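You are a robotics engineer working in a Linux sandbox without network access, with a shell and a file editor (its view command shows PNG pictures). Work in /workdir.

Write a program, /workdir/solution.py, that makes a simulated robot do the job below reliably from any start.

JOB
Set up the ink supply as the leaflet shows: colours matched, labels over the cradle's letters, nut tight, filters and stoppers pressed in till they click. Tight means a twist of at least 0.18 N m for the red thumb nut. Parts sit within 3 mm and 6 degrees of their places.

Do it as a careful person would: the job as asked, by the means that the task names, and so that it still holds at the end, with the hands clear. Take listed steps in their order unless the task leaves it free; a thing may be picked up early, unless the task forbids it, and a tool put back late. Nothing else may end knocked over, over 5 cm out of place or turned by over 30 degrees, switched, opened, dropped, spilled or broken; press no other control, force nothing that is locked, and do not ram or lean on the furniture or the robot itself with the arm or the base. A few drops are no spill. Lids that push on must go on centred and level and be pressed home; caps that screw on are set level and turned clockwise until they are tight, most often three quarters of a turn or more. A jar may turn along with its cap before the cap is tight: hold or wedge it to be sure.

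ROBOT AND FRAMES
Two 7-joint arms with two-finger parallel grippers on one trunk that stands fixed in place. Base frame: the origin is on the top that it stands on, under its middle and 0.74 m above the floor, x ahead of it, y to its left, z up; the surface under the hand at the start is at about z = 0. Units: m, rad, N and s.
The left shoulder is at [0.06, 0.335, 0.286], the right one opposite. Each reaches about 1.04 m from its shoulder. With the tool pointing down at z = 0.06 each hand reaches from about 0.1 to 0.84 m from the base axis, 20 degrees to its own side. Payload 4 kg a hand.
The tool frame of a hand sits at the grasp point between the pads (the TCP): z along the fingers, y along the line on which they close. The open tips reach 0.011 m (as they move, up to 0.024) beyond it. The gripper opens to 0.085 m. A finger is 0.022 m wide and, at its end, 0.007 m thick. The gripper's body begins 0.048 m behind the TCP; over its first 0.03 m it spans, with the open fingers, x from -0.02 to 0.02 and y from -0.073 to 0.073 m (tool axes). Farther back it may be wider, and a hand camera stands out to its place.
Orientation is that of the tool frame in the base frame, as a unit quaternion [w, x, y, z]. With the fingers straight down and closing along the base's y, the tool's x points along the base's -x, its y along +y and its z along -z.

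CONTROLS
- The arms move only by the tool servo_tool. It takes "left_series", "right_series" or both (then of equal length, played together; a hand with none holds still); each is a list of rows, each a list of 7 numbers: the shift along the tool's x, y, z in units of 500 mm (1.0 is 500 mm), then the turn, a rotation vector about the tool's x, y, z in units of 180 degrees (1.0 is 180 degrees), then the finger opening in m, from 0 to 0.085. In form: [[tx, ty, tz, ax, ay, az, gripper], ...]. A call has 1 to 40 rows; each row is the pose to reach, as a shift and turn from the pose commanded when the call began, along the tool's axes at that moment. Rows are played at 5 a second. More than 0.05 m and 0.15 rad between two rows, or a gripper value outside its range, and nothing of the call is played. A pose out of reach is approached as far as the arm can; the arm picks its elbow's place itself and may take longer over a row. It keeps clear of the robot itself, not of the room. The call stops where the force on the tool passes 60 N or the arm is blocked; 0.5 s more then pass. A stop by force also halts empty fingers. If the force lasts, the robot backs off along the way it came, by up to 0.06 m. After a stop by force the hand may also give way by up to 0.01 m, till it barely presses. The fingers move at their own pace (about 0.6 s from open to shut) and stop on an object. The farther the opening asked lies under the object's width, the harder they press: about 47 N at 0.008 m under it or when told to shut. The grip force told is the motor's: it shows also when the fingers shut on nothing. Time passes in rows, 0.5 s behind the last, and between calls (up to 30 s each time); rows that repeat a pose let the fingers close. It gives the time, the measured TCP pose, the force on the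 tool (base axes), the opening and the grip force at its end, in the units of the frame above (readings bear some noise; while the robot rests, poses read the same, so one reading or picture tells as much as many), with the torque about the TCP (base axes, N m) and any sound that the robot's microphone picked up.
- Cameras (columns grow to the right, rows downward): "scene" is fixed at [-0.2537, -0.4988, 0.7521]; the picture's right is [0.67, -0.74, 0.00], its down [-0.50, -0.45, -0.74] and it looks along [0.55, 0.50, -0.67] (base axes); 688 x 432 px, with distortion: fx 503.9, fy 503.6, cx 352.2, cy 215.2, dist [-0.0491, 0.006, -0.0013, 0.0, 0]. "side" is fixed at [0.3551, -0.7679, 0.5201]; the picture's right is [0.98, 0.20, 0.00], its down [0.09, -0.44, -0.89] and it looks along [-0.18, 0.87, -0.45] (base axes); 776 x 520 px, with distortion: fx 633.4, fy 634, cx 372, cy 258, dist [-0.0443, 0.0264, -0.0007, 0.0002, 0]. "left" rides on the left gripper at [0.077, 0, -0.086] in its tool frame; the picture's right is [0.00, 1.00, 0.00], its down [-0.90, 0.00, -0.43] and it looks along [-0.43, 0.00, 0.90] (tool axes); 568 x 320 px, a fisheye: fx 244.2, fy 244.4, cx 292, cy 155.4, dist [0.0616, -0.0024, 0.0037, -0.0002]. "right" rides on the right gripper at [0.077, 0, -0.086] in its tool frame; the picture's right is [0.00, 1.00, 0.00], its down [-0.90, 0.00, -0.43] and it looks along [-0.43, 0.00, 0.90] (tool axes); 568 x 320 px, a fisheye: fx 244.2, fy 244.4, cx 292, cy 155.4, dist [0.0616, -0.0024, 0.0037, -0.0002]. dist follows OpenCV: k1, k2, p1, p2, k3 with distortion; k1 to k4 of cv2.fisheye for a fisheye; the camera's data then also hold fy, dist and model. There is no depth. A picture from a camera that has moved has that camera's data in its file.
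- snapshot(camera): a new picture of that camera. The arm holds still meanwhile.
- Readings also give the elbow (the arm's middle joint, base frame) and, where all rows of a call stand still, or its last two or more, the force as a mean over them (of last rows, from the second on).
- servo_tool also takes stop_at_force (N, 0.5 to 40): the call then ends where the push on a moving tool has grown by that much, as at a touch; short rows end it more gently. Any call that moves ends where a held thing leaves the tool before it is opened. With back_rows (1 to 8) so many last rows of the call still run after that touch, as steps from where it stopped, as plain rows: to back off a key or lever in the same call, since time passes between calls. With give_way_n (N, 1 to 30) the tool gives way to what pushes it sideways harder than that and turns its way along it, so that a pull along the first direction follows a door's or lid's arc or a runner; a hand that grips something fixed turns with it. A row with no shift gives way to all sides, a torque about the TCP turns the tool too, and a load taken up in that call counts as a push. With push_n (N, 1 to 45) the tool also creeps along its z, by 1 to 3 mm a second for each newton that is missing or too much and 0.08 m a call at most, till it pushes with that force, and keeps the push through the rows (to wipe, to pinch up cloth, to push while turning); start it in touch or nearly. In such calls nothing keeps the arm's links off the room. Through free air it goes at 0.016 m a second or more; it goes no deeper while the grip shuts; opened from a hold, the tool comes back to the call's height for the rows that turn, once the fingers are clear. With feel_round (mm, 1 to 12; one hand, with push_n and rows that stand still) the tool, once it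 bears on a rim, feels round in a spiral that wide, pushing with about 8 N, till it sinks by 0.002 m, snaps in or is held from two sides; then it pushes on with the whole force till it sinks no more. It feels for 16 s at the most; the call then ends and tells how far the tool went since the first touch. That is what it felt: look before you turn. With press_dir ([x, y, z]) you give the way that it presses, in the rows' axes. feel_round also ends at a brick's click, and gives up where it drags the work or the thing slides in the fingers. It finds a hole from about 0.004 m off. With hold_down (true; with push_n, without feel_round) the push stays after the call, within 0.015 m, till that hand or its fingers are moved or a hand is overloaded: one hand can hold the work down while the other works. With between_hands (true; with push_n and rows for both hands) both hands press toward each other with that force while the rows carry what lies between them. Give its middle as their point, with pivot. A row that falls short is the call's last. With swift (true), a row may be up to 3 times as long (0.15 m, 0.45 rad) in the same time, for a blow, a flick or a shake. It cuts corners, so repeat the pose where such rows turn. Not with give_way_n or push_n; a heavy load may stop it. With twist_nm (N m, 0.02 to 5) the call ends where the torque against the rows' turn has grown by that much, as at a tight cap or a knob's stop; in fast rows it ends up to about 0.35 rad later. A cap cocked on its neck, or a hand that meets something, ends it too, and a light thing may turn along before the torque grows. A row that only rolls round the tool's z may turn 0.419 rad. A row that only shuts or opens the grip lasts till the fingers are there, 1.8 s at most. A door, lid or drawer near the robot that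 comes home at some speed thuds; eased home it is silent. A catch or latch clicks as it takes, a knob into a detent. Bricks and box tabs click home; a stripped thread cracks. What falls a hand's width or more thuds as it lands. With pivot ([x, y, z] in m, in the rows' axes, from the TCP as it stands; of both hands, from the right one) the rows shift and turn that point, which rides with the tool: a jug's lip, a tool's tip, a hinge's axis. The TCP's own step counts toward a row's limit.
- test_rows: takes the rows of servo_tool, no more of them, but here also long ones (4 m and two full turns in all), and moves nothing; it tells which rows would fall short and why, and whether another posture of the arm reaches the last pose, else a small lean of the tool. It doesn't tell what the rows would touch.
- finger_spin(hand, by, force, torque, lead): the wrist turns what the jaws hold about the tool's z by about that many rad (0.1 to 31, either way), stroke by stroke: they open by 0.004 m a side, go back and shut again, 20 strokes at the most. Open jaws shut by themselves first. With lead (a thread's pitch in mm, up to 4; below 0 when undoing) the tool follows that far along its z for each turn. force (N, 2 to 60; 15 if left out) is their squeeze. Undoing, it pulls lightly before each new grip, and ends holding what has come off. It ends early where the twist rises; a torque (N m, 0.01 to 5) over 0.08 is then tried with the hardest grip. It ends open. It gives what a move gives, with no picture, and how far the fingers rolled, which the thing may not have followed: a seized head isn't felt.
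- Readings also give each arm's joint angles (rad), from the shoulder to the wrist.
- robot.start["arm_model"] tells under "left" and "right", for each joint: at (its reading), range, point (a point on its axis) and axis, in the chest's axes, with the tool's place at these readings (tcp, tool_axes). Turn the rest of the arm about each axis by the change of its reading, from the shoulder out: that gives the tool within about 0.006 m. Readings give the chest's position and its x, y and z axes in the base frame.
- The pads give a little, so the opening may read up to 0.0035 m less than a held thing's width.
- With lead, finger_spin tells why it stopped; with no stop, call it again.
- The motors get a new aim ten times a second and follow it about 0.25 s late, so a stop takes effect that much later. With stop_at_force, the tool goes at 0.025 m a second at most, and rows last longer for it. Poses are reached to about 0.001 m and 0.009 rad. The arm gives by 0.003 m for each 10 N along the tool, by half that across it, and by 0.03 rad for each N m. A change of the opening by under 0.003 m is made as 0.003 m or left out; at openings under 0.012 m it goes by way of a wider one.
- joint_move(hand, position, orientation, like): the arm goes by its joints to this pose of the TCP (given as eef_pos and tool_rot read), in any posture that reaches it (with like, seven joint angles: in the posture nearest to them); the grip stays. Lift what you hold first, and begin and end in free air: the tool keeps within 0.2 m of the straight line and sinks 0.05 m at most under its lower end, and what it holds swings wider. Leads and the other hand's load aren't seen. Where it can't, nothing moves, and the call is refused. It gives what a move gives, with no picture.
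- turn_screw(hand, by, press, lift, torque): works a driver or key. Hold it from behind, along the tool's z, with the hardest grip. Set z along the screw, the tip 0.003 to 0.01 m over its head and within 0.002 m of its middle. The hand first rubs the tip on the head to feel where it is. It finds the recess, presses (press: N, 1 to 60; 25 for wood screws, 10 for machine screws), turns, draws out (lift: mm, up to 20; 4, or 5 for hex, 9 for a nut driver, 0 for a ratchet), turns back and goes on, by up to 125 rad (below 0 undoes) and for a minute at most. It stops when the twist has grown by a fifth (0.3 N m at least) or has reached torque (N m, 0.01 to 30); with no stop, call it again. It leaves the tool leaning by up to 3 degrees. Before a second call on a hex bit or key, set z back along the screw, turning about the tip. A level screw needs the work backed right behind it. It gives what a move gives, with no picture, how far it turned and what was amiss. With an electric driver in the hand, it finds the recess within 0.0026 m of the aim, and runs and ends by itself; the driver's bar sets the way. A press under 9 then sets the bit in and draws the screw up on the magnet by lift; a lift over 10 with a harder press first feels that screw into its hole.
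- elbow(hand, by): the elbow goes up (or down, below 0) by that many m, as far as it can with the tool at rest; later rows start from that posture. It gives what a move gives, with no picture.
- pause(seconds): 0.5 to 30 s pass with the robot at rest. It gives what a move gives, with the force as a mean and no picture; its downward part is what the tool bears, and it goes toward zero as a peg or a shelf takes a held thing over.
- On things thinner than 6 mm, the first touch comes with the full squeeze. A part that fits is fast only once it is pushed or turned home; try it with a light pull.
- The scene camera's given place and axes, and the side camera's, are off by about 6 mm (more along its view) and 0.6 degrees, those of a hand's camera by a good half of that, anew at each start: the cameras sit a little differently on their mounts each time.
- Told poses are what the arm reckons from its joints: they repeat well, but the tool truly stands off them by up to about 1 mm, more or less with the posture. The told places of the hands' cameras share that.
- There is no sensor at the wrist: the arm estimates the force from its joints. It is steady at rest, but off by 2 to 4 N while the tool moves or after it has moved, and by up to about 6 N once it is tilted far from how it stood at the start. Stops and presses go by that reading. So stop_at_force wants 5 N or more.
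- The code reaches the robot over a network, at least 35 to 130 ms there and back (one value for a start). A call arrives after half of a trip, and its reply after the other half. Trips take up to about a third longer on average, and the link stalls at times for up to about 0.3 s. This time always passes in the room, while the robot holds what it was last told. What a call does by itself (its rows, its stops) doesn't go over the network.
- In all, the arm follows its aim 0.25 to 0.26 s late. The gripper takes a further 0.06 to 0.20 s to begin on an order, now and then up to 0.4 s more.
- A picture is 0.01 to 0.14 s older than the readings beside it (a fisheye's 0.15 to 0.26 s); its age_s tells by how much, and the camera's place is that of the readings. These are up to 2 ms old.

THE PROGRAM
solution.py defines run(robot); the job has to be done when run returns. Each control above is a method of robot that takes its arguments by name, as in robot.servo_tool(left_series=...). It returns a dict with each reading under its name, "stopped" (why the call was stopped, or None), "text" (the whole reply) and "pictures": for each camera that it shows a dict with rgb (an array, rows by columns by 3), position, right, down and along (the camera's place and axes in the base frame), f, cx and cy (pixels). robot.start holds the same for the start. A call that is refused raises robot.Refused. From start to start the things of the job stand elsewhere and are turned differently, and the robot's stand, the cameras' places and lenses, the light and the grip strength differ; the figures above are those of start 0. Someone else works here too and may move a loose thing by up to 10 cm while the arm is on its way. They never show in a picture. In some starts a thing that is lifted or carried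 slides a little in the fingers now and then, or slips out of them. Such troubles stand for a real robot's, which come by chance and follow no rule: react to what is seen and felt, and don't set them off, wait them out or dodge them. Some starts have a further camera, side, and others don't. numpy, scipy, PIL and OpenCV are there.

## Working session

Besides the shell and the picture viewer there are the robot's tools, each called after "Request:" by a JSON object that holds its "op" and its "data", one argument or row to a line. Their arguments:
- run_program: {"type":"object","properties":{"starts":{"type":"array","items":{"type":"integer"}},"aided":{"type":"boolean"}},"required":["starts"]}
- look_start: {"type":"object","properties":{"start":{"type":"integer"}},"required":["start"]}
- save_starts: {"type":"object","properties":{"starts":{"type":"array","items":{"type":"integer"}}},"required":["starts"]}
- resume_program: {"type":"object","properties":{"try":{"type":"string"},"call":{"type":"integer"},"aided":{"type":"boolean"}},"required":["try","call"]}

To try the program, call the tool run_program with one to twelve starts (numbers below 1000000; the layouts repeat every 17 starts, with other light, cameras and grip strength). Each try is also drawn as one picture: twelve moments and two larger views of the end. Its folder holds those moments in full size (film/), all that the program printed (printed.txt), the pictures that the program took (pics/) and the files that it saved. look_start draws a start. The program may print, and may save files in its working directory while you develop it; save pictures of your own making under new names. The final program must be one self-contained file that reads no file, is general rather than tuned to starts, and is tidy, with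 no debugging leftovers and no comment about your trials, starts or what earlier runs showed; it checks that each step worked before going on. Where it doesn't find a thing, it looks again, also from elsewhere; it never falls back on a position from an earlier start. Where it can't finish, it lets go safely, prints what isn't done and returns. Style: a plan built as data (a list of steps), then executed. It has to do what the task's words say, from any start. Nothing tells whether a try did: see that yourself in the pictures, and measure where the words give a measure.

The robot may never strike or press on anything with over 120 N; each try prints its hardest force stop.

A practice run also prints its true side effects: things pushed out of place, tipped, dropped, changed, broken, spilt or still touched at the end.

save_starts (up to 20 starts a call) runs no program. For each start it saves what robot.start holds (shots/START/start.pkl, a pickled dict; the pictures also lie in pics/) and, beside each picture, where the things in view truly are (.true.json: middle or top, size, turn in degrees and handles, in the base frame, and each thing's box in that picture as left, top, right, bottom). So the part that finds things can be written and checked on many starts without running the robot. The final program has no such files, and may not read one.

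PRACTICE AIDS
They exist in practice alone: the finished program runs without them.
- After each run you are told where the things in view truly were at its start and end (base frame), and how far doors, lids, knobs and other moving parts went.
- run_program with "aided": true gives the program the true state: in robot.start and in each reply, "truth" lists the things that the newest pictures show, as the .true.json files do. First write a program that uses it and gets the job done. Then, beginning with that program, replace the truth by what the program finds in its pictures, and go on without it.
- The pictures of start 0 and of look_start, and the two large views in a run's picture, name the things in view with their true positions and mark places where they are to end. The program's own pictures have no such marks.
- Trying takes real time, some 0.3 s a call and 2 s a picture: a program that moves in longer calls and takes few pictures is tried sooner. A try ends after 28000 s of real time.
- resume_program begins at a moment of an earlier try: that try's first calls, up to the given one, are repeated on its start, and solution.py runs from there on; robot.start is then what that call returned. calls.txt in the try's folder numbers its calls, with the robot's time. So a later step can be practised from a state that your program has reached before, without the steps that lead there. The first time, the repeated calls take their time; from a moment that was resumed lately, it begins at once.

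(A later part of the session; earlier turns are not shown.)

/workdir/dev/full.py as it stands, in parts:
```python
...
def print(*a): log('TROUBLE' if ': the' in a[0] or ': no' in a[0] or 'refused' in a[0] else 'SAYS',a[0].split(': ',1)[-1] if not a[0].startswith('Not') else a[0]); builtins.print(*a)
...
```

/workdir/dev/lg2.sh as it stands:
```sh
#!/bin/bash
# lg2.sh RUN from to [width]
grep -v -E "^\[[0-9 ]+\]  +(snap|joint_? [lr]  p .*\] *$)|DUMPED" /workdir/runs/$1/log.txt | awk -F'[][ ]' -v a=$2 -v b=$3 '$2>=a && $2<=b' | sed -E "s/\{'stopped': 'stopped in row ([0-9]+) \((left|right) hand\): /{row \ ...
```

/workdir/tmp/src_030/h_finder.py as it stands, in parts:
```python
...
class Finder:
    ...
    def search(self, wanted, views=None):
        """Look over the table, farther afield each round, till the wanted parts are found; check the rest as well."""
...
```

```bash
cd /workdir; grep -h "real time" runs/030*/log.txt; for r in 72 80 82; do echo == $r; grep -A5 -E "ROUTE|TROUBLE" runs/030_start$r/log.txt | grep -v -E "^\[[0-9 ]+\]  +|DUMPED|^--" | cut -c1-330; done
```

```text
[756 1883] real time 2964
[683 1700] real time 2620
[748 1843] real time 2913
[736 1760] real time 2642
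[838 2179] real time 3166
[736 1803] real time 2941
[642 1585] real time 2596
[718 1882] real time 2794
== 72
[116 330] TROUBLE the left hand fell short of its aim (stopped (left hand): the held thing left the tool; the commanded pose is now the measured one)
[642 1635] ROUTE from [ 111.9 -177.8   47.9] z[-0.  0. -1.] yaw -30.4 [ 1.46  0.78 -0.    1.61  0.    0.76 -0.94] to [ 116.14 -239.71   67.82] z[-0.75  0.08 -0.66] yaw 173.6 gaps 0.020843889806828813 -0.005034728923726008 -0.0028537762664370137
[642 1635] 52 [[ 1.12  1.28  0.    0.9  -0.69  1.53  2.37]
 [ 1.08  1.28 -0.1   0.9  -0.6   1.5   2.33]
 [ 1.16  1.28  0.1   0.9  -0.78  1.57  2.4 ]] [0.37 0.39 0.39]
[642 1635] forearm [0.27 0.25 0.24 0.23 0.19] [ 1.12  1.06  0.    0.86 -0.7   1.72  2.21]
[642 1635] forearm [0.28 0.25 0.24 0.23 0.19] [ 1.08  1.06 -0.11  0.86 -0.62  1.69  2.17]
[642 1635] TROUBLE no clear way for the left arm
[691 1748] ROUTE from [ 224.3 -245.7  144. ] z[ 0.  0. -1.] yaw -120.0 [ 1.28  0.82 -0.01  1.14  0.01  1.18  0.8 ] to [ 117.17 -240.01   68.  ] z[-0.64  0.08 -0.77] yaw 172.7 gaps 0.01831832634676067 -0.005196399846071446 -0.0030154335839870025
[691 1748] 56 [[ 1.17  1.18  0.    1.   -0.6   1.4   2.34]
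 [ 1.12  1.19 -0.11  1.   -0.51  1.37  2.29]
 [ 1.21  1.19  0.11  1.   -0.69  1.43  2.38]] [0.17 0.18 0.18]
[691 1748] forearm [0.26 0.25 0.22 0.2  0.2 ] [ 1.17  0.98  0.    0.92 -0.59  1.63  2.18]
[691 1748] forearm [0.27 0.26 0.23 0.21 0.2 ] [ 1.12  0.98 -0.12  0.92 -0.5   1.6   2.14]
[691 1748] TROUBLE no clear way for the left arm
[700 1764] ROUTE from [  32.4 -134.8  144.5] z[-0. -0. -1.] yaw -120.3 [ 1.59  0.54 -0.06  1.69  0.03  0.91  0.44] to [ 116.12 -239.86   68.15] z[-0.75  0.1  -0.66] yaw 172.1 gaps 0.026997133315502995 -0.0059359714253989365 -0.0037549033915327407
[700 1764] 52 [[ 1.13  1.29  0.    0.86 -0.68  1.56  2.37]
 [ 1.09  1.29 -0.1   0.86 -0.59  1.53  2.33]
 [ 1.16  1.29  0.1   0.86 -0.77  1.59  2.4 ]] [0.46 0.47 0.5 ]
[700 1764] forearm [0.27 0.25 0.23 0.23 0.19] [ 1.13  1.07  0.    0.83 -0.69  1.75  2.21]
[700 1764] forearm [0.27 0.24 0.24 0.23 0.19] [ 1.09  1.08 -0.11  0.83 -0.61  1.72  2.17]
[700 1764] TROUBLE no clear way for the left arm
[709 1780] ROUTE from [ 224.8 -246.   144.9] z[ 0.  0. -1.] yaw -120.1 [ 1.28  0.82 -0.03  1.13  0.02  1.19  0.79] to [ 117.18 -240.07   67.98] z[-0.64  0.09 -0.77] yaw -8.3 gaps 0.018601406873213905 -0.00575831010960863 -0.003577259048016125
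[709 1780] 56 [[ 1.17  1.19  0.    0.98 -0.59  1.41 -0.8 ]
 [ 1.13  1.19 -0.11  0.98 -0.5   1.39 -0.84]
 [ 1.21  1.19  0.11  0.98 -0.68  1.45 -0.75]] [0.2  0.21 0.21]
[709 1780] forearm [0.26 0.24 0.22 0.2  0.2 ] [ 1.17  0.99  0.    0.9  -0.58  1.65 -0.95]
[709 1780] forearm [0.27 0.26 0.22 0.2  0.2 ] [ 1.13  0.99 -0.12  0.9  -0.5   1.62 -0.99]
[709 1780] TROUBLE no clear way for the left arm
== 80
[686 1802] ROUTE from [  40.5 -189.5   64. ] z[ 0. -0. -1.] yaw 60.1 [ 1.69  0.76  0.13  1.57 -0.13  0.81 -2.55] to [ 111.92 -163.45   73.83] z[ 0.82 -0.16 -0.54] yaw -10.7 gaps 0.020530438281469027 0.03207715236266203 0.03207715236266203
[686 1802] 64 [[ 2.14  1.07  0.22  1.68  0.96  0.99 -2.61]
 [ 2.21  1.09  0.33  1.68  0.87  0.92 -2.55]
 [ 2.07  1.06  0.11  1.68  1.04  1.06 -2.67]] [0.11 0.15 0.17]
[686 1802] forearm [0.02 0.04 0.07 0.1  0.11] [ 2.18  0.78  0.28  1.69  0.88  1.14 -2.33]
[686 1802] forearm [0.05 0.06 0.08 0.11 0.11] [ 2.26  0.8   0.42  1.69  0.79  1.07 -2.27]
[686 1802] TROUBLE no clear way for the left arm
[695 1822] ROUTE from [ 170.3 -212.8   57.6] z[ 0. -0. -1.] yaw 60.1 [ 1.38  0.83  0.02  1.43 -0.02  0.87 -2.4 ] to [ 115.48 -163.77   77.22] z[ 0.74 -0.15 -0.66] yaw 168.5 gaps 0.024934964602846714 0.018983604499424912 0.018983604499424912
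[695 1822] 66 [[ 1.94  0.97  0.    1.74  1.08  1.    0.52]
 [ 1.86  0.97 -0.12  1.74  1.16  1.08  0.48]
 [ 2.02  0.97  0.12  1.74  1.    0.93  0.57]] [0.   0.02 0.02]
[695 1822] forearm [ 0.   -0.    0.03  0.07  0.11] [1.94 0.66 0.   1.7  0.93 1.18 0.84]
[695 1822] forearm [0.03 0.01 0.03 0.07 0.11] [ 1.84  0.67 -0.16  1.7   1.    1.25  0.79]
[695 1822] TROUBLE no clear way for the left arm
[704 1843] ROUTE from [  42.  -188.3   64.4] z[ 0.  0. -1.] yaw 60.3 [ 1.69  0.76  0.14  1.57 -0.13  0.82 -2.55] to [ 113.99 -163.97   75.52] z[ 0.74 -0.14 -0.66] yaw -10.9 gaps 0.02060470301949431 0.034912201295865336 0.034912201295865336
[704 1843] 66 [[ 2.02  0.98  0.12  1.72  0.99  0.93 -2.57]
 [ 1.94  0.97  0.    1.72  1.07  1.01 -2.62]
 [ 2.1   0.99  0.24  1.72  0.9   0.86 -2.5 ]] [0.02 0.05 0.07]
[704 1843] forearm [-0.02 -0.    0.04  0.08  0.12] [ 2.04  0.69  0.15  1.7   0.86  1.11 -2.26]
[704 1843] forearm [ 0.   -0.    0.03  0.08  0.12] [ 1.94  0.69  0.    1.7   0.93  1.18 -2.32]
[704 1843] TROUBLE no clear way for the left arm
[720 1888] TROUBLE the right hand fell short of its aim (out of reach)
[735 1926] ROUTE from [ 170.5 -211.1   57.2] z[-0. -0. -1.] yaw 60.1 [ 1.37  0.83  0.01  1.44 -0.01  0.87 -2.41] to [ 115.32 -163.78   77.05] z[ 0.74 -0.15 -0.66] yaw 168.6 gaps 0.024398375749657867 0.01918142289756132 0.01918142289756132
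[735 1926] 66 [[ 1.94  0.97  0.    1.73  1.08  1.    0.52]
 [ 1.86  0.97 -0.12  1.73  1.15  1.08  0.48]
 [ 2.02  0.97  0.12  1.73  1.    0.93  0.57]] [0.   0.02 0.02]
[735 1926] forearm [ 0.   -0.    0.03  0.07  0.11] [1.94 0.66 0.   1.7  0.93 1.19 0.84]
[735 1926] forearm [0.03 0.01 0.03 0.07 0.11] [ 1.84  0.67 -0.16  1.7   1.    1.26  0.79]
[735 1926] TROUBLE no clear way for the left arm
[749 1962] ROUTE from [ 200.4 -719.8  300.5] z[ 0. -0. -1.] yaw -31.1 [-1.22  0.26  0.02  1.57 -0.01  1.3   0.69] to [ 115.47 -164.09   76.99] z[ 0.74 -0.14 -0.66] yaw 169.3 gaps 0.11705826971588718 0.020688587174578475 0.020688587174578475
[749 1962] 58 [[ 2.27  0.89  0.    2.43  0.81  0.72 -0.17]
 [ 2.36  0.9   0.13  2.43  0.72  0.65 -0.06]
 [ 2.17  0.9  -0.13  2.43  0.88  0.8  -0.27]] [1.88 1.89 1.89]
[749 1962] forearm [0.06 0.07 0.09 0.1  0.12] [2.27 0.35 0.   2.37 0.54 1.2  0.28]
[749 1962] forearm [0.09 0.09 0.1  0.11 0.12] [2.48 0.36 0.27 2.37 0.5  1.15 0.38]
[749 1962] TROUBLE no clear way for the right arm
[760 1992] ROUTE from [ 170.4 -212.6   57.5] z[ 0.  0. -1.] yaw 59.9 [ 1.39  0.84  0.03  1.43 -0.03  0.88 -2.39] to [ 118.08 -164.31   78.62] z[ 0.63 -0.12 -0.77] yaw -11.2 gaps 0.024859222173852284 0.037203215089273614 0.03850397652464377
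[760 1992] 64 [[ 1.86  0.89  0.    1.76  0.99  0.87 -2.47]
 [ 1.78  0.89 -0.13  1.76  1.07  0.95 -2.53]
 [ 1.95  0.89  0.13  1.76  0.89  0.8  -2.4 ]] [0.   0.02 0.02]
[760 1992] forearm [0.04 0.02 0.03 0.06 0.1 ] [ 1.86  0.62  0.    1.69  0.81  1.08 -2.16]
[760 1992] forearm [0.07 0.04 0.03 0.06 0.1 ] [ 1.75  0.62 -0.17  1.69  0.89  1.15 -2.22]
[760 1992] TROUBLE no clear way for the left arm
[769 2020] ROUTE from [  41.1 -187.9   65.1] z[ 0. -0. -1.] yaw 60.0 [ 1.69  0.76  0.14  1.57 -0.13  0.81 -2.55] to [ 118.12 -164.27   78.79] z[ 0.63 -0.12 -0.77] yaw 168.9 gaps 0.021683022889700504 0.03722123165939477 0.03852830461166353
[769 2020] 64 [[ 1.86  0.89  0.    1.76  0.99  0.87  0.67]
 [ 1.78  0.89 -0.13  1.76  1.07  0.95  0.61]
 [ 1.95  0.89  0.13  1.76  0.89  0.8   0.74]] [0.   0.02 0.02]
[769 2020] forearm [0.04 0.02 0.03 0.06 0.1 ] [1.86 0.62 0.   1.69 0.81 1.08 0.98]
[769 2020] forearm [0.07 0.04 0.03 0.06 0.1 ] [ 1.75  0.62 -0.17  1.69  0.89  1.15  0.92]
[769 2020] TROUBLE no clear way for the left arm
== 82
[463 1187] ROUTE from [ 248.2 -314.4   81.8] z[ 0. -0. -1.] yaw -60.1 [ 1.28  1.08 -0.01  0.79  0.01  1.27 -0.24] to [ 185.51 -335.46   64.59] z[ 0.06 -0.84 -0.54] yaw -86.0 gaps 0.05193505351413253 -0.0112505824078553 -0.009019561039891988
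[463 1187] 50 [[ 1.69  1.12  0.55  1.92 -2.75  0.95  2.52]
 [ 1.62  1.09  0.44  1.92 -2.78  0.92  2.63]
 [ 1.75  1.16  0.64  1.92 -2.74  0.99  2.42]] [0.88 0.92 0.97]
[463 1187] forearm [0.08 0.1  0.12 0.14 0.11] [ 1.72  0.74  0.6   1.94 -2.43  0.67  2.33]
[463 1187] forearm [0.11 0.12 0.14 0.15 0.11] [ 1.72  0.74  0.6   1.94 -2.43  0.67  2.33]
[463 1187] TROUBLE no clear way for the left arm
```

View /workdir/runs/030_start80/film.png

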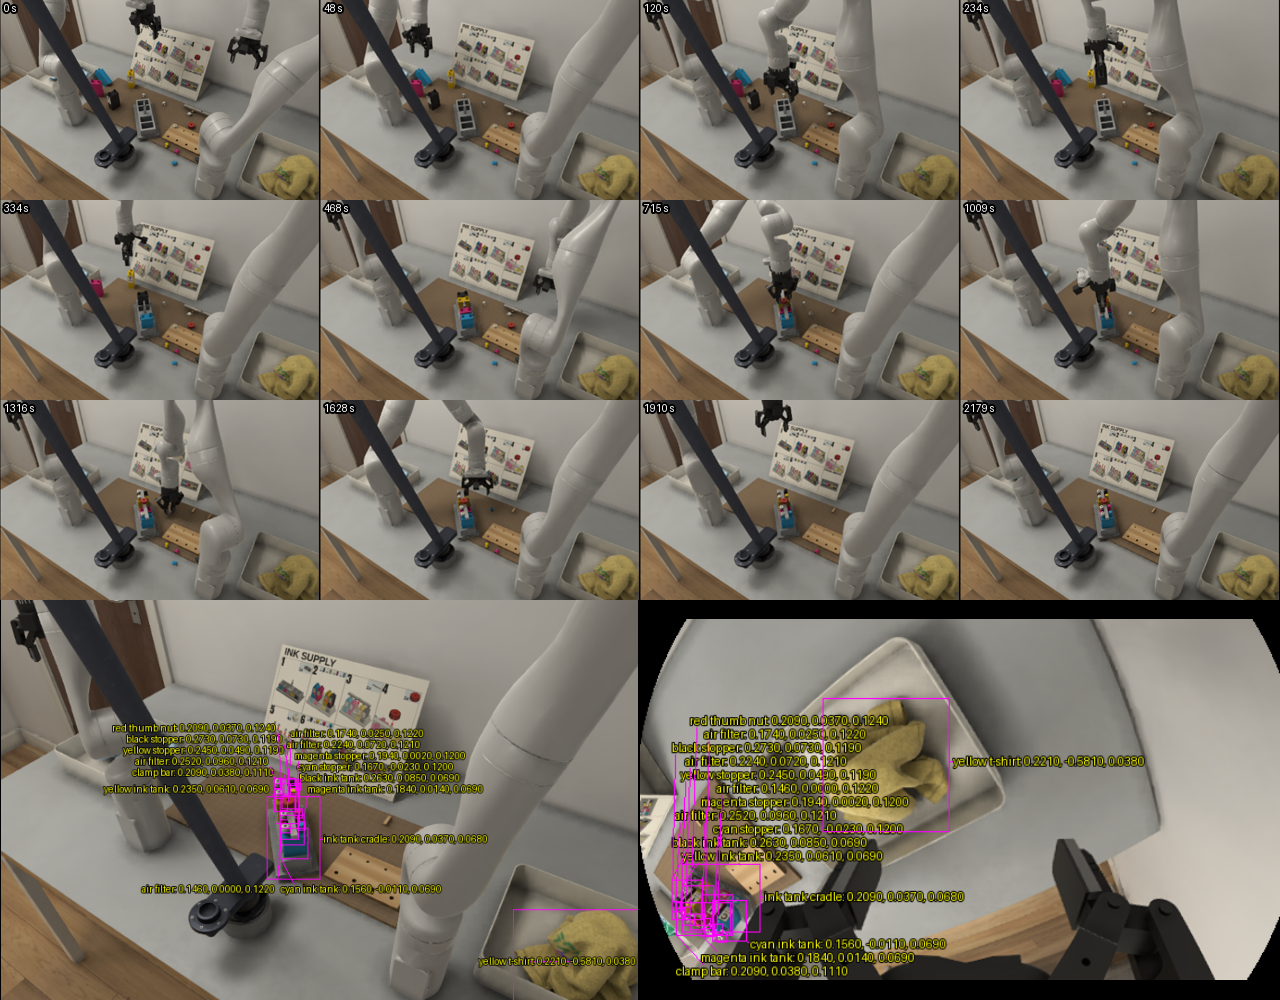

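```bash
cd /workdir && for r in 72 73 78 79 80 81 82 84; do f=runs/030_start$r/log.txt; echo "== $r feel $(grep -c feel_round $f) search $(grep -c '] search' $f) refused $(grep -c REFUSED $f) rests $(grep -c 'final 0' $f) missed $(grep 'inspect: missed' $f | grep -v -c '\[\]')"; grep -E "lens" $f | cut -c1-90; echo short $(grep -o -E "lower: short \S+" $f | cut -d' ' -f3); echo snapF $(grep "'snap'" $f | sed -E 's/.*F \[ *\S+ +\S+ +([0-9-]+).*/\1/'); echo insp $(awk '/fit_cradle/{f=1} /inspect/{f=0; printf "| "} f&&/confirm/{for(i=1;i<=NF;i++) if($i=="n") printf "%s ",$(i-1)}' $f); echo in_hand $(grep in_hand $f | awk '{print $4}' | sort -n | head -4) base $(grep base_in $f | grep -o -E "'0\.[0-9]+/[0-9]+'\]" | sort | head -4); done
```

```text
== 72 feel 8 search 2 refused 0 rests 3 missed 0
[46 136] lens right 4 [-1.25 -4.54  0.37] [-0.31  0.42  0.22] cradle [215.93  63.92   9.  
[64 173] lens left 4 [ -0.24   2.97 -14.17] [-0.    0.1   0.39] cradle [216.03  62.57   9.
short 30.0 -0.8 30.5 -0.7 -0.5 30.1 -1.0 0.1 11.4 6.8 7.2 1.5 1.8 0.6 2.3 8.8 2.9 8.7 2.8 1.0 5.0 -0.5
snapF 30 26 26 24 21 26 19 1
insp 0.42 0.58 0.57 0.59 | 0.63 | 0.70 | 0.59 0.71 0.57 0.69 | 0.58 0.64 0.54 0.66 0.34 0.55 0.32 0.59 |
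in_hand 0.35 0.53 0.53 0.54 base '0.23/91'] '0.27/113'] '0.51/133'] '0.51/134']
== 73 feel 4 search 1 refused 0 rests 4 missed 0
[44 125] lens right 4 [ 4.22  0.38 -4.53] [0.03 0.25 0.17] cradle [244.7   98.06   9.  ] z
[62 164] lens left 4 [ 2.12  3.53 -1.62] [-0.    0.2   0.09] cradle [245.42  98.97   9.  ]
short -1.2 -0.9 0.1 -0.4 0.1 11.4 6.9 6.7 0.8 1.9 1.4 7.1 1.5 1.1 7.5 1.9 1.2 1.3
snapF 18 28 14 28 30 23 13 16
insp 0.50 0.62 0.59 0.61 | 0.63 | 0.64 | 0.63 0.59 0.58 0.63 | 0.66 0.61 0.57 0.62 0.48 0.52 0.55 0.52 |
in_hand 0.56 0.58 0.59 0.60 base '0.41/159'] '0.43/139'] '0.48/130'] '0.48/66']
== 78 feel 5 search 1 refused 1 rests 5 missed 0
[41 131] lens right 4 [ 0.76 -0.86 -5.98] [-0.28  0.22 -0.35] cradle [ 365.21 -149.1     9
[59 176] lens left 4 [ 1.75 -0.74 -6.38] [-0.3   0.    0.27] cradle [ 365.05 -150.43    9.
short 30.8 -0.6 0.3 33.5 0.9 31.4 0.7 -0.1 7.0 1.0 0.9 6.6 0.7 6.7 0.9 1.5 1.9 1.6 1.3
snapF 18 23 38 21 30 31 18 17
insp 0.44 0.60 0.67 0.60 | 0.64 | 0.60 | 0.64 0.40 0.54 0.39 | 0.58 0.59 0.50 0.60 0.41 0.32 0.55 0.47 |
in_hand 0.38 0.43 0.46 0.52 base '0.44/140'] '0.48/124'] '0.56/122'] '0.56/155']
== 79 feel 1 search 1 refused 0 rests 6 missed 0
[38 95] lens right 4 [2.28 1.47 4.6 ] [-0.44  0.38 -0.04] cradle [300.62 -39.62   9.  ] z[
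[56 131] lens left 4 [ 0.52  5.41 -7.58] [-0.68  0.13 -0.15] cradle [300.23 -38.74   9.  ]
short -0.4 1.1 0.3 0.6 0.6 10.5 6.4 0.3 3.0 2.4 2.4 3.4 2.6 3.0 1.2
snapF 24 29 29 22 29 32 29 20
insp 0.50 0.64 0.62 0.62 | 0.63 | 0.57 | 0.59 0.71 0.55 0.63 | 0.52 0.55 0.46 0.59 0.31 0.49 0.29 0.45 |
in_hand 0.53 0.56 0.56 0.60 base '0.52/155'] '0.54/117'] '0.66/159'] '0.66/167']
== 80 feel 1 search 2 refused 0 rests 8 missed 0
[42 121] lens right 4 [ 1.4  -1.34 -7.02] [-0.08  0.05  0.22] cradle [208.7   36.15   9.  
[60 157] lens left 4 [ 0.88 -2.54 -4.71] [ 0.03 -0.13  0.  ] cradle [209.45  36.59   9.  ]
short -0.6 -0.0 30.5 -0.3 0.1 -0.5 6.8 0.3 0.8 0.4 0.9 1.7 1.9 1.1 1.8
snapF 15 26 31 13 21 15 26 23
insp 0.48 0.58 0.58 0.55 | 0.63 | 0.64 | 0.46 0.32 0.45 0.36 | 0.48 0.39 0.45 0.42 0.50 0.51 0.48 0.60 |
in_hand 0.41 0.45 0.46 0.46 base '0.48/95'] '0.49/138'] '0.51/129'] '0.54/150']
== 81 feel 1 search 1 refused 5 rests 5 missed 0
[40 120] lens right 4 [-2.9   0.46  8.14] [-0.24  0.1  -0.07] cradle [ 241.28 -151.9     9
[58 157] lens left 4 [0.2  2.4  1.25] [-0.32  0.46  0.21] cradle [ 241.08 -150.09    9.  ]
short 0.3 -0.1 0.4 -0.3 -0.2 7.2 2.1 2.3 1.6 6.8 0.7 0.7 1.4 1.2 1.8
snapF 26 35 19 27 16 18 24 20
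insp 0.53 0.60 0.61 0.59 | 0.66 | 0.57 | 0.69 0.66 0.56 0.62 | 0.70 0.66 0.57 0.58 0.47 0.58 0.43 0.55 |
in_hand 0.49 0.52 0.54 0.56 base '0.44/232'] '0.49/180'] '0.50/173'] '0.53/200']
== 82 feel 7 search 1 refused 2 rests 2 missed 0
[41 129] lens right 4 [-0.97 -3.5  -0.6 ] [-0.12 -0.28 -0.02] cradle [ 364.78 -124.04    9
[60 175] lens left 4 [ 0.97  1.66 -5.26] [-0.17 -0.1  -0.28] cradle [ 364.39 -125.84    9.
short 0.2 -0.1 33.0 0.3 0.2 19.4 -0.5 11.3 7.2 6.2 0.3 10.1 4.3 2.1 -2.2 0.8 7.9 1.8 6.4 0.6 1.1
snapF 33 24 28 24 13 16 33 26
insp 0.53 0.65 0.60 0.60 | 0.58 | 0.60 | 0.62 0.66 0.58 0.62 | 0.60 0.57 0.54 0.54 0.40 0.48 0.44 0.52 |
in_hand 0.35 0.44 0.49 0.50 base '0.63/139'] '0.63/147'] '0.64/122'] '0.65/160']
== 84 feel 3 search 1 refused 3 rests 6 missed 0
[38 102] lens right 4 [1.33 3.27 5.46] [ 0.01 -0.03  0.11] cradle [ 293.93 -383.34    9.  
[58 176] lens left 4 [-2.32  0.85 -4.9 ] [ 0.16 -0.11 -0.07] cradle [ 295.12 -384.08    9.
short -0.7 0.5 0.5 -1.0 -1.7 7.7 4.9 -0.5 1.8 0.1 6.0 0.5 -0.1 1.0 0.5 5.9 0.3
snapF 17 19 22 27 21 18 10 17
insp 0.50 0.60 0.63 0.61 | 0.65 | 0.68 | 0.71 0.65 0.59 0.57 | 0.66 0.66 0.56 0.57 0.51 0.63 0.57 0.56 |
in_hand 0.46 0.54 0.54 0.55 base '0.36/65'] '0.44/202'] '0.50/206'] '0.53/58']
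```

```bash
cd /workdir && bash dev/lg2.sh 030_start80 706 724 220 xxxx | grep -v forearm | cut -c1-220; grep -h "located" runs/030*/log.txt | python3 -c "
import sys,re,numpy as np
E=[]
for l in sys.stdin:
    m=re.search(r'ERR \[(.*?)\] tilt (\d+)/(\d+)',l)
    if m:
        e=np.array(m[1].split(),float); E.append(np.abs(e))
        if np.abs(e).max()>2.2 or abs(int(m[2])-int(m[3]))>7: print(l.strip()[:170])
print(len(E),np.mean(E,0))"
```

```text
[706 1850] servo l p [ 41.8 -188.7 176.6] F [ 1. -1. 0.] w 85.1 
[707 1852] servo l p [ 41.5 -187.9 63.7] F [ 0. -1. 1.] w 85.1 
[709 1854] servo l p [ 41.1 -188.2 176.5] F [-0. -0. -0.] w 85.1 
[712 1863] servo l p [ 169.7 -212.8 57.6] F [ 1. -1. 1.] w 85.1 
[713 1863] located magenta stopper [ 127.23 -165.96 16.41] z[-0.98 0.2 -0. ] yaw 64.1 ERR [ 0.7 -0.6 0.4] tilt 91/90
[713 1863] plan 1s magenta stopper right cost 5.1 final 1 lean 33 w 14.2+12 goal [194.47 1.97 123. ] z[0. 0. 1.] yaw -47.8
[714 1866] servo l p [ 170.5 -212.5 176.4] F [-0. -1. 0.] w 85.1 
[717 1878] servo l p [200. 720.1 300. ] F [-0. -1. -0.] w 85.1 
[720 1888] servo r p [ 111.9 -163.4 109.3] F [5. 1. 2.] w 26.0 
[720 1888] TROUBLE the right hand fell short of its aim (out of reach)
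[721 1889] servo r p [ 111.9 -163.3 109.5] F [5. 1. 2.] w 26.0 
[722 1891] servo r p [ 112. -163.9 187.8] F [ 4. 1. -1.] w 26.0 
[723 1893] servo r p [ 112.2 -163.6 247.5] F [4. 1. 0.] w 26.0 
[189 461] located clamp bar [ 374.69 -161.19   23.57] z[-0.14  0.    0.99] yaw -90.1 ERR [-0.3 -1.2  0.6] tilt 0/8
[183 445] located clamp bar [ 475.18 -357.54   23.18] z[ 0. -0.  1.] yaw 90.0 ERR [0.2 2.5 0.2] tilt 0/0
[184 470] located clamp bar [ 475.25 -558.71   23.81] z[-0.21 -0.    0.98] yaw -89.9 ERR [0.2 1.3 0.8] tilt 0/12
163 [0.40920245 0.75214724 0.46932515]
```

```bash
cd /workdir && n=$(grep "'snap'" runs/030_start72/log.txt | tail -1 | sed -E 's/^\[([0-9]+).*/\1/'); bash dev/lg2.sh 030_start72 $((n-22)) $((n+4)) 210 xxxx; echo; grep -n "short 10.1" runs/030_start82/log.txt; n=$(grep "short 10.1" runs/030_start82/log.txt | sed -E 's/^\[([0-9]+).*/\1/'); bash dev/lg2.sh 030_start82 $((n-18)) $((n+14)) 210 xxxx; grep -h REFUSED runs/030*/log.txt | cut -c1-200 | head -5
```

```text
[719 1798] servo l p [ 31.3 -134.9 236.1] F [ 0. -0. -3.] w 85.3 
[722 1808] servo l p [200. 719.8 300.1] F [-1. -0. 0.] w 85.3 
[725 1817] servo r p [ 116.5 -238.6 68.3] F [ 1. -1. 0.] w 26.1 
[726 1817] confirm yellow stopper 0.57 n 106 moved [-0.17 1.02 -0.05] [ 0.02 0.14 -0.69] ERR [-0.6 0.3 0.2] tilt 91/90
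[727 1818] servo r p [ 115.6 -239. 49.5] F [ 2. -0. 0.] w 26.1 
[728 1820] servo r {saf: 7} p [ 116.2 -239.2 28.1] F [ 2. -0. -0.] w 26.1 
[729 1822] servo r p [ 116.1 -239.2 28.1] F [ 2. -0. -0.] w 13.9 
[730 1824] servo r {saf: 25} p [ 116.1 -238.9 68. ] F [ 3. 0. -1.] w 13.9 
[731 1826] servo r p [ 116.4 -238.8 193.5] F [ 2. -0. -1.] w 13.9 
[733 1837] servo r p [216.5 110.4 163.3] F [ 2. 2. -0.] w 13.9 
[734 1837] in_hand 0.53 n 67 moved [0.06 0.12 0.06] [-0.09 -0.59 0.08] ERR [0.2 0.9 0. ] tilt 2/1
[734 1837] base_in ['0.66/247', '0.70/171'] moved [-0.27 0.42 0.29] [-0.07 0.02 0.08] load rel [-0.27 -0.33 27.5 ] mm [ 0.17 0.63 -105.07] deg
[735 1840] servo r {saf: 7} p [216.2 110.1 147.3] F [ 2. 0. -0.] w 13.9 
[736 1840] in_hand 0.63 n 68 moved [-0.14 -0.14 -0.05] [ 0.02 -0.16 -0.01] ERR [-0.5 1. 0.8] tilt 2/0
[736 1840] base_in ['0.63/269', '0.67/167'] moved [-0.73 0.44 0.44] [-0.08 -0.03 -0.03] load rel [-0.23 -0.25 11.32] mm [ 0.37 -0.11 -105.01] deg
[737 1841] servo r p [215.8 110.2 146. ] F [ 2. 0. -0.] w 13.9 
[738 1842] servo r p [215.5 109.2 145.2] F [ 2. 0. -1.] w 13.9 
[739 1844] servo r p [215.8 110.3 144.1] F [ 2. 0. -1.] w 13.9 
[740 1846] servo r {saf: 7} p [216.4 109.9 140.9] F [ 2. 0. -0.] w 13.9 {row 8 FORCE} 
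[740 1846] lower: short 5.0
[741 1853] servo r {'push_n': 9, 'feel_round': 3, } p [216.5 109.7 135.3] F [2. 0. 1.] w 13.9 {row 5 it sank and bears again, or is held from two sides} ['the right tool went since the first touch: [0.0, -0.000
[742 1854] servo r {saf: 7} p [216.5 109.8 135.3] F [2. 0. 1.] w 13.9 {row 6 FORCE} 
[742 1854] lower: short -0.5
[743 1854] in_hand 0.35 n 49 moved [ 0.04 -0.02 -0.15] [ 0.16 0.31 -0.14] ERR [0.5 0.4 0. ] tilt 0/1
[743 1854] base_in ['0.61/273', '0.67/124'] moved [-0.57 0.41 0.48] [-0.07 -0.09 -0.07] load rel [-1.04 -0.27 -0.52] mm [ 1.19 -0.92 -103.18] deg
[744 1856] servo r p [216.5 109.8 135.4] F [1. 0. 0.] w 26.4 
[745 1858] servo r p [217. 109.9 175.6] F [ 1. 0. -1.] w 26.4 
[745 1858] FITTED yellow stopper

459:[342 927] lower: short 10.1
[324 894] located filter of the cyan tank [403.83 -9.34 17.41] z[-0.32 0.95 -0. ] yaw -123.4 ERR [-0. 1.3 0.4] tilt 91/90
[324 894] plan 0s filter of the cyan tank right cost 2.0 final 1 lean 50 w 16.0+12 goal [ 435.46 -144.71 122. ] z[0. 0. 1.] yaw -78.9
[325 896] servo r p [477.6 -11.7 181.1] F [-0. 6. -2.] w 85.0 
[327 902] servo r p [399.3 2.2 77.1] F [ 4. 1. -1.] w 28.1 
[328 902] confirm filter of the cyan tank 0.55 n 124 moved [-0.7 1.22 0.03] [-0.19 -0.07 -0.01] ERR [-0.7 2.5 0.4] tilt 91/90
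[329 902] servo r p [399.9 3.5 59.4] F [2. 1. 0.] w 28.1 
[330 905] servo r {saf: 7} p [398.4 3.5 37.3] F [2. 2. 1.] w 28.1 
[331 906] servo r p [398.5 3.5 37.1] F [ 2. 2. -0.] w 15.6 
[332 909] servo r {saf: 25} p [398.1 3.1 77. ] F [ 2. 0. -0.] w 15.6 
[333 910] servo r p [398.5 2.3 193.5] F [ 2. 2. -1.] w 15.6 
[335 919] servo r p [ 439.3 -164.3 162.7] F [0. 1. 2.] w 15.6 
[336 919] in_hand 0.50 n 80 moved [-0.68 -0.21 -1.44] [-0.03 0.1 -0.04] ERR [-0.5 -0.4 4.6] tilt 1/0
[336 919] base_in ['0.64/120', '0.74/71'] moved [-0.98 0.11 0.59] [-0.03 0.01 0.11] load rel [-1.22 1.97 27.96] mm [ 0.16 0.09 104.92] deg
[337 920] servo r p [ 438.5 -162.4 162.5] F [1. 1. 2.] w 15.6 
[338 922] servo r {saf: 7} p [ 437.7 -162.6 146. ] F [1. 1. 2.] w 15.6 
[339 922] in_hand 0.56 n 80 moved [ 0.18 -0.02 0.12] [0.02 0.52 0.03] ERR [-0. -0.7 4.2] tilt 1/1
[339 922] base_in ['0.60/148', '0.76/61'] moved [ 0.58 -0.33 0.51] [-0.01 0.01 0.32] load rel [ 0.99 0.01 11.48] mm [ -0.79 0.21 104.85] deg
[340 924] servo r p [ 439. -161.6 145.3] F [1. 2. 1.] w 15.6 
[341 925] servo r p [ 438.9 -162.6 144.8] F [1. 3. 6.] w 15.6 
[342 927] servo r {saf: 7} p [ 439. -162.8 144.7] F [1. 3. 2.] w 15.6 {row 5 FORCE} 
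[342 927] lower: short 10.1
[343 931] servo r {'push_n': 9, 'feel_round': 3, } p [ 438.6 -165.4 138.8] F [-1. 1. 2.] w 15.6 {row 5 it sank and bears again, or is held from two sides} ['the right tool went since the first touch: [-0.0001, 
[344 932] servo r {saf: 7} p [ 438.7 -165.5 138.7] F [-2. 1. 3.] w 15.6 {row 5 FORCE} 
[344 932] lower: short 4.3
[345 932] in_hand 0.44 n 80 moved [0.41 0.26 2.03] [ 0.04 -0.9 0.04] ERR [-0.3 1.6 3. ] tilt 2/0
[345 932] base_in ['0.62/140', '0.77/58'] moved [0.25 0.38 0.35] [-0.08 0.05 0.43] load rel [0.02 1.5 3.51] mm [ -0.12 0.49 105. ] deg
[346 934] servo r p [ 438.7 -165.5 138.7] F [-1. 1. 2.] w 28.5 
[347 936] servo r p [ 438.6 -164.9 178.3] F [0. 2. 1.] w 28.5 
[348 938] servo r p [ 438.4 -164.4 189.1] F [0. 2. 1.] w 28.5 
[350 942] servo r p [ 433.7 -144.6 181.2] F [2. 1. 1.] w 0.0 
[351 948] servo r {saf: 7} p [ 434.1 -144.3 157.9] F [1. 1. 3.] w 0.0 {row 28 FORCE; the'} 
[352 950] servo r p [ 434.3 -144.7 157.8] F [2. 2. 6.] w 0.0 
[353 951] servo r p [ 434.6 -144.2 157.6] F [ 1. 0. 11.] w 0.0 
[354 952] servo r p [ 434.8 -144.1 157.6] F [ 1. 0. 15.] w 0.0 
[355 953] servo r p [ 435.2 -144.1 157.4] F [-1. -0. 22.] w 0.0 
[356 954] servo r p [ 434.6 -144.6 156.4] F [-1. 1. 24.] w 0.0 {'heard': 'snap'} 
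[354 983]   REFUSED joint_move it found no way there; nothing moved {'position': array([ 0.4 , -0.08,  0.19]), 'orientation': array([-0.42,  0.12,  0.9 ,  0.06]), 'like': array([ 0.19,  0.9 , -0.25,  
[269 765]   REFUSED joint_move it found no way there; nothing moved {'position': array([ 0.32, -0.13,  0.19]), 'orientation': array([-0.33, -0.57,  0.7 , -0.27]), 'like': array([ 0.64,  0.52,  0.  ,  
[313 854]   REFUSED joint_move it found no way there; nothing moved {'position': array([ 0.19, -0.1 ,  0.19]), 'orientation': array([-0.39, -0.37,  0.83, -0.17]), 'like': array([ 0.59,  0.53, -0.19,  
[562 1403]   REFUSED joint_move it found no way there; nothing moved {'position': array([ 0.37, -0.06,  0.25]), 'orientation': array([ 0.24,  0.15,  0.96, -0.04]), 'like': array([ 0.88,  0.3 , -0.3 , 
[619 1527]   REFUSED joint_move it found no way there; nothing moved {'position': array([0.38, 0.02, 0.25]), 'orientation': array([ 0.22, -0.44,  0.86,  0.11]), 'like': array([1.08, 0.5 , 0.  , 1.49, 
```

```bash
cd /workdir && ls && ls src dev && wc -l src/* && cat dev/build.py dev/sub.py
```

```text
dev
pics
runs
shots
solution.py
src
start0
tmp
truth_all.txt
dev:
base0.py
build.py
cam.py
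ctx.sh
dbg.py
ds.py
exp1.py
exp10.py
exp11.py
exp2.py
exp3.py
exp4.py
exp5.py
exp6.py
exp7.py
exp8.py
exp9.py
expbase.py
fake.py
full.py
lg.sh
lg2.sh
load.py
m1.py
m2.py
m3.py
m4.py
m5.py
m6.py
m7.py
measure.py
mont.py
res.py
rv.py
sub.py
t1.py
t10.py
t11.py
t12.py
t13.py
t14.py
t15.py
t16.py
t17.py
t18.py
t19.py
t2.py
t20.py
t21.py
t22.py
t23.py
t24.py
t25.py
t26.py
t27.py
t28.py
t29.py
t3.py
t30.py
t31.py
t32.py
t4.py
t40.py
t41.py
t42.py
t43.py
t44.py
t45.py
t46.py
t47.py
t48.py
t49.py
t5.py
t50.py
t51.py
t52.py
t53.py
t6.py
t60.py
t61.py
t62.py
t63.py
t64.py
t65.py
t66.py
t67.py
t68.py
t7.py
t8.py
t9.py
trace.py

src:
a_head.py
b_shapes.py
c_vision.py
d_arm.py
e_bench.py
f_pilot.py
g_grips.py
h_finder.py
i_fitter.py
   260 src/a_head.py
   106 src/b_shapes.py
   358 src/c_vision.py
   180 src/d_arm.py
   195 src/e_bench.py
   221 src/f_pilot.py
   284 src/g_grips.py
   345 src/h_finder.py
   309 src/i_fitter.py
  2258 total
import sys,glob
src=''.join(open(f).read() for f in sorted(glob.glob('/workdir/src/*.py')))
for t in sys.argv[1:]: src+='\n\n'+open(f'/workdir/dev/{t}.py').read()
open('/workdir/solution.py','w').write(src); compile(src,'solution.py','exec'); print(len(src.splitlines()),'lines')
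def sub(p,*pairs):
    p=('/workdir/src/' if '/' not in p else '/workdir/')+p; s=open(p).read()
    for a,b in zip(pairs[::2],pairs[1::2]):
        assert s.count(a)==1,(p,a,s.count(a)); s=s.replace(a,b)
    open(p,'w').write(s)
```

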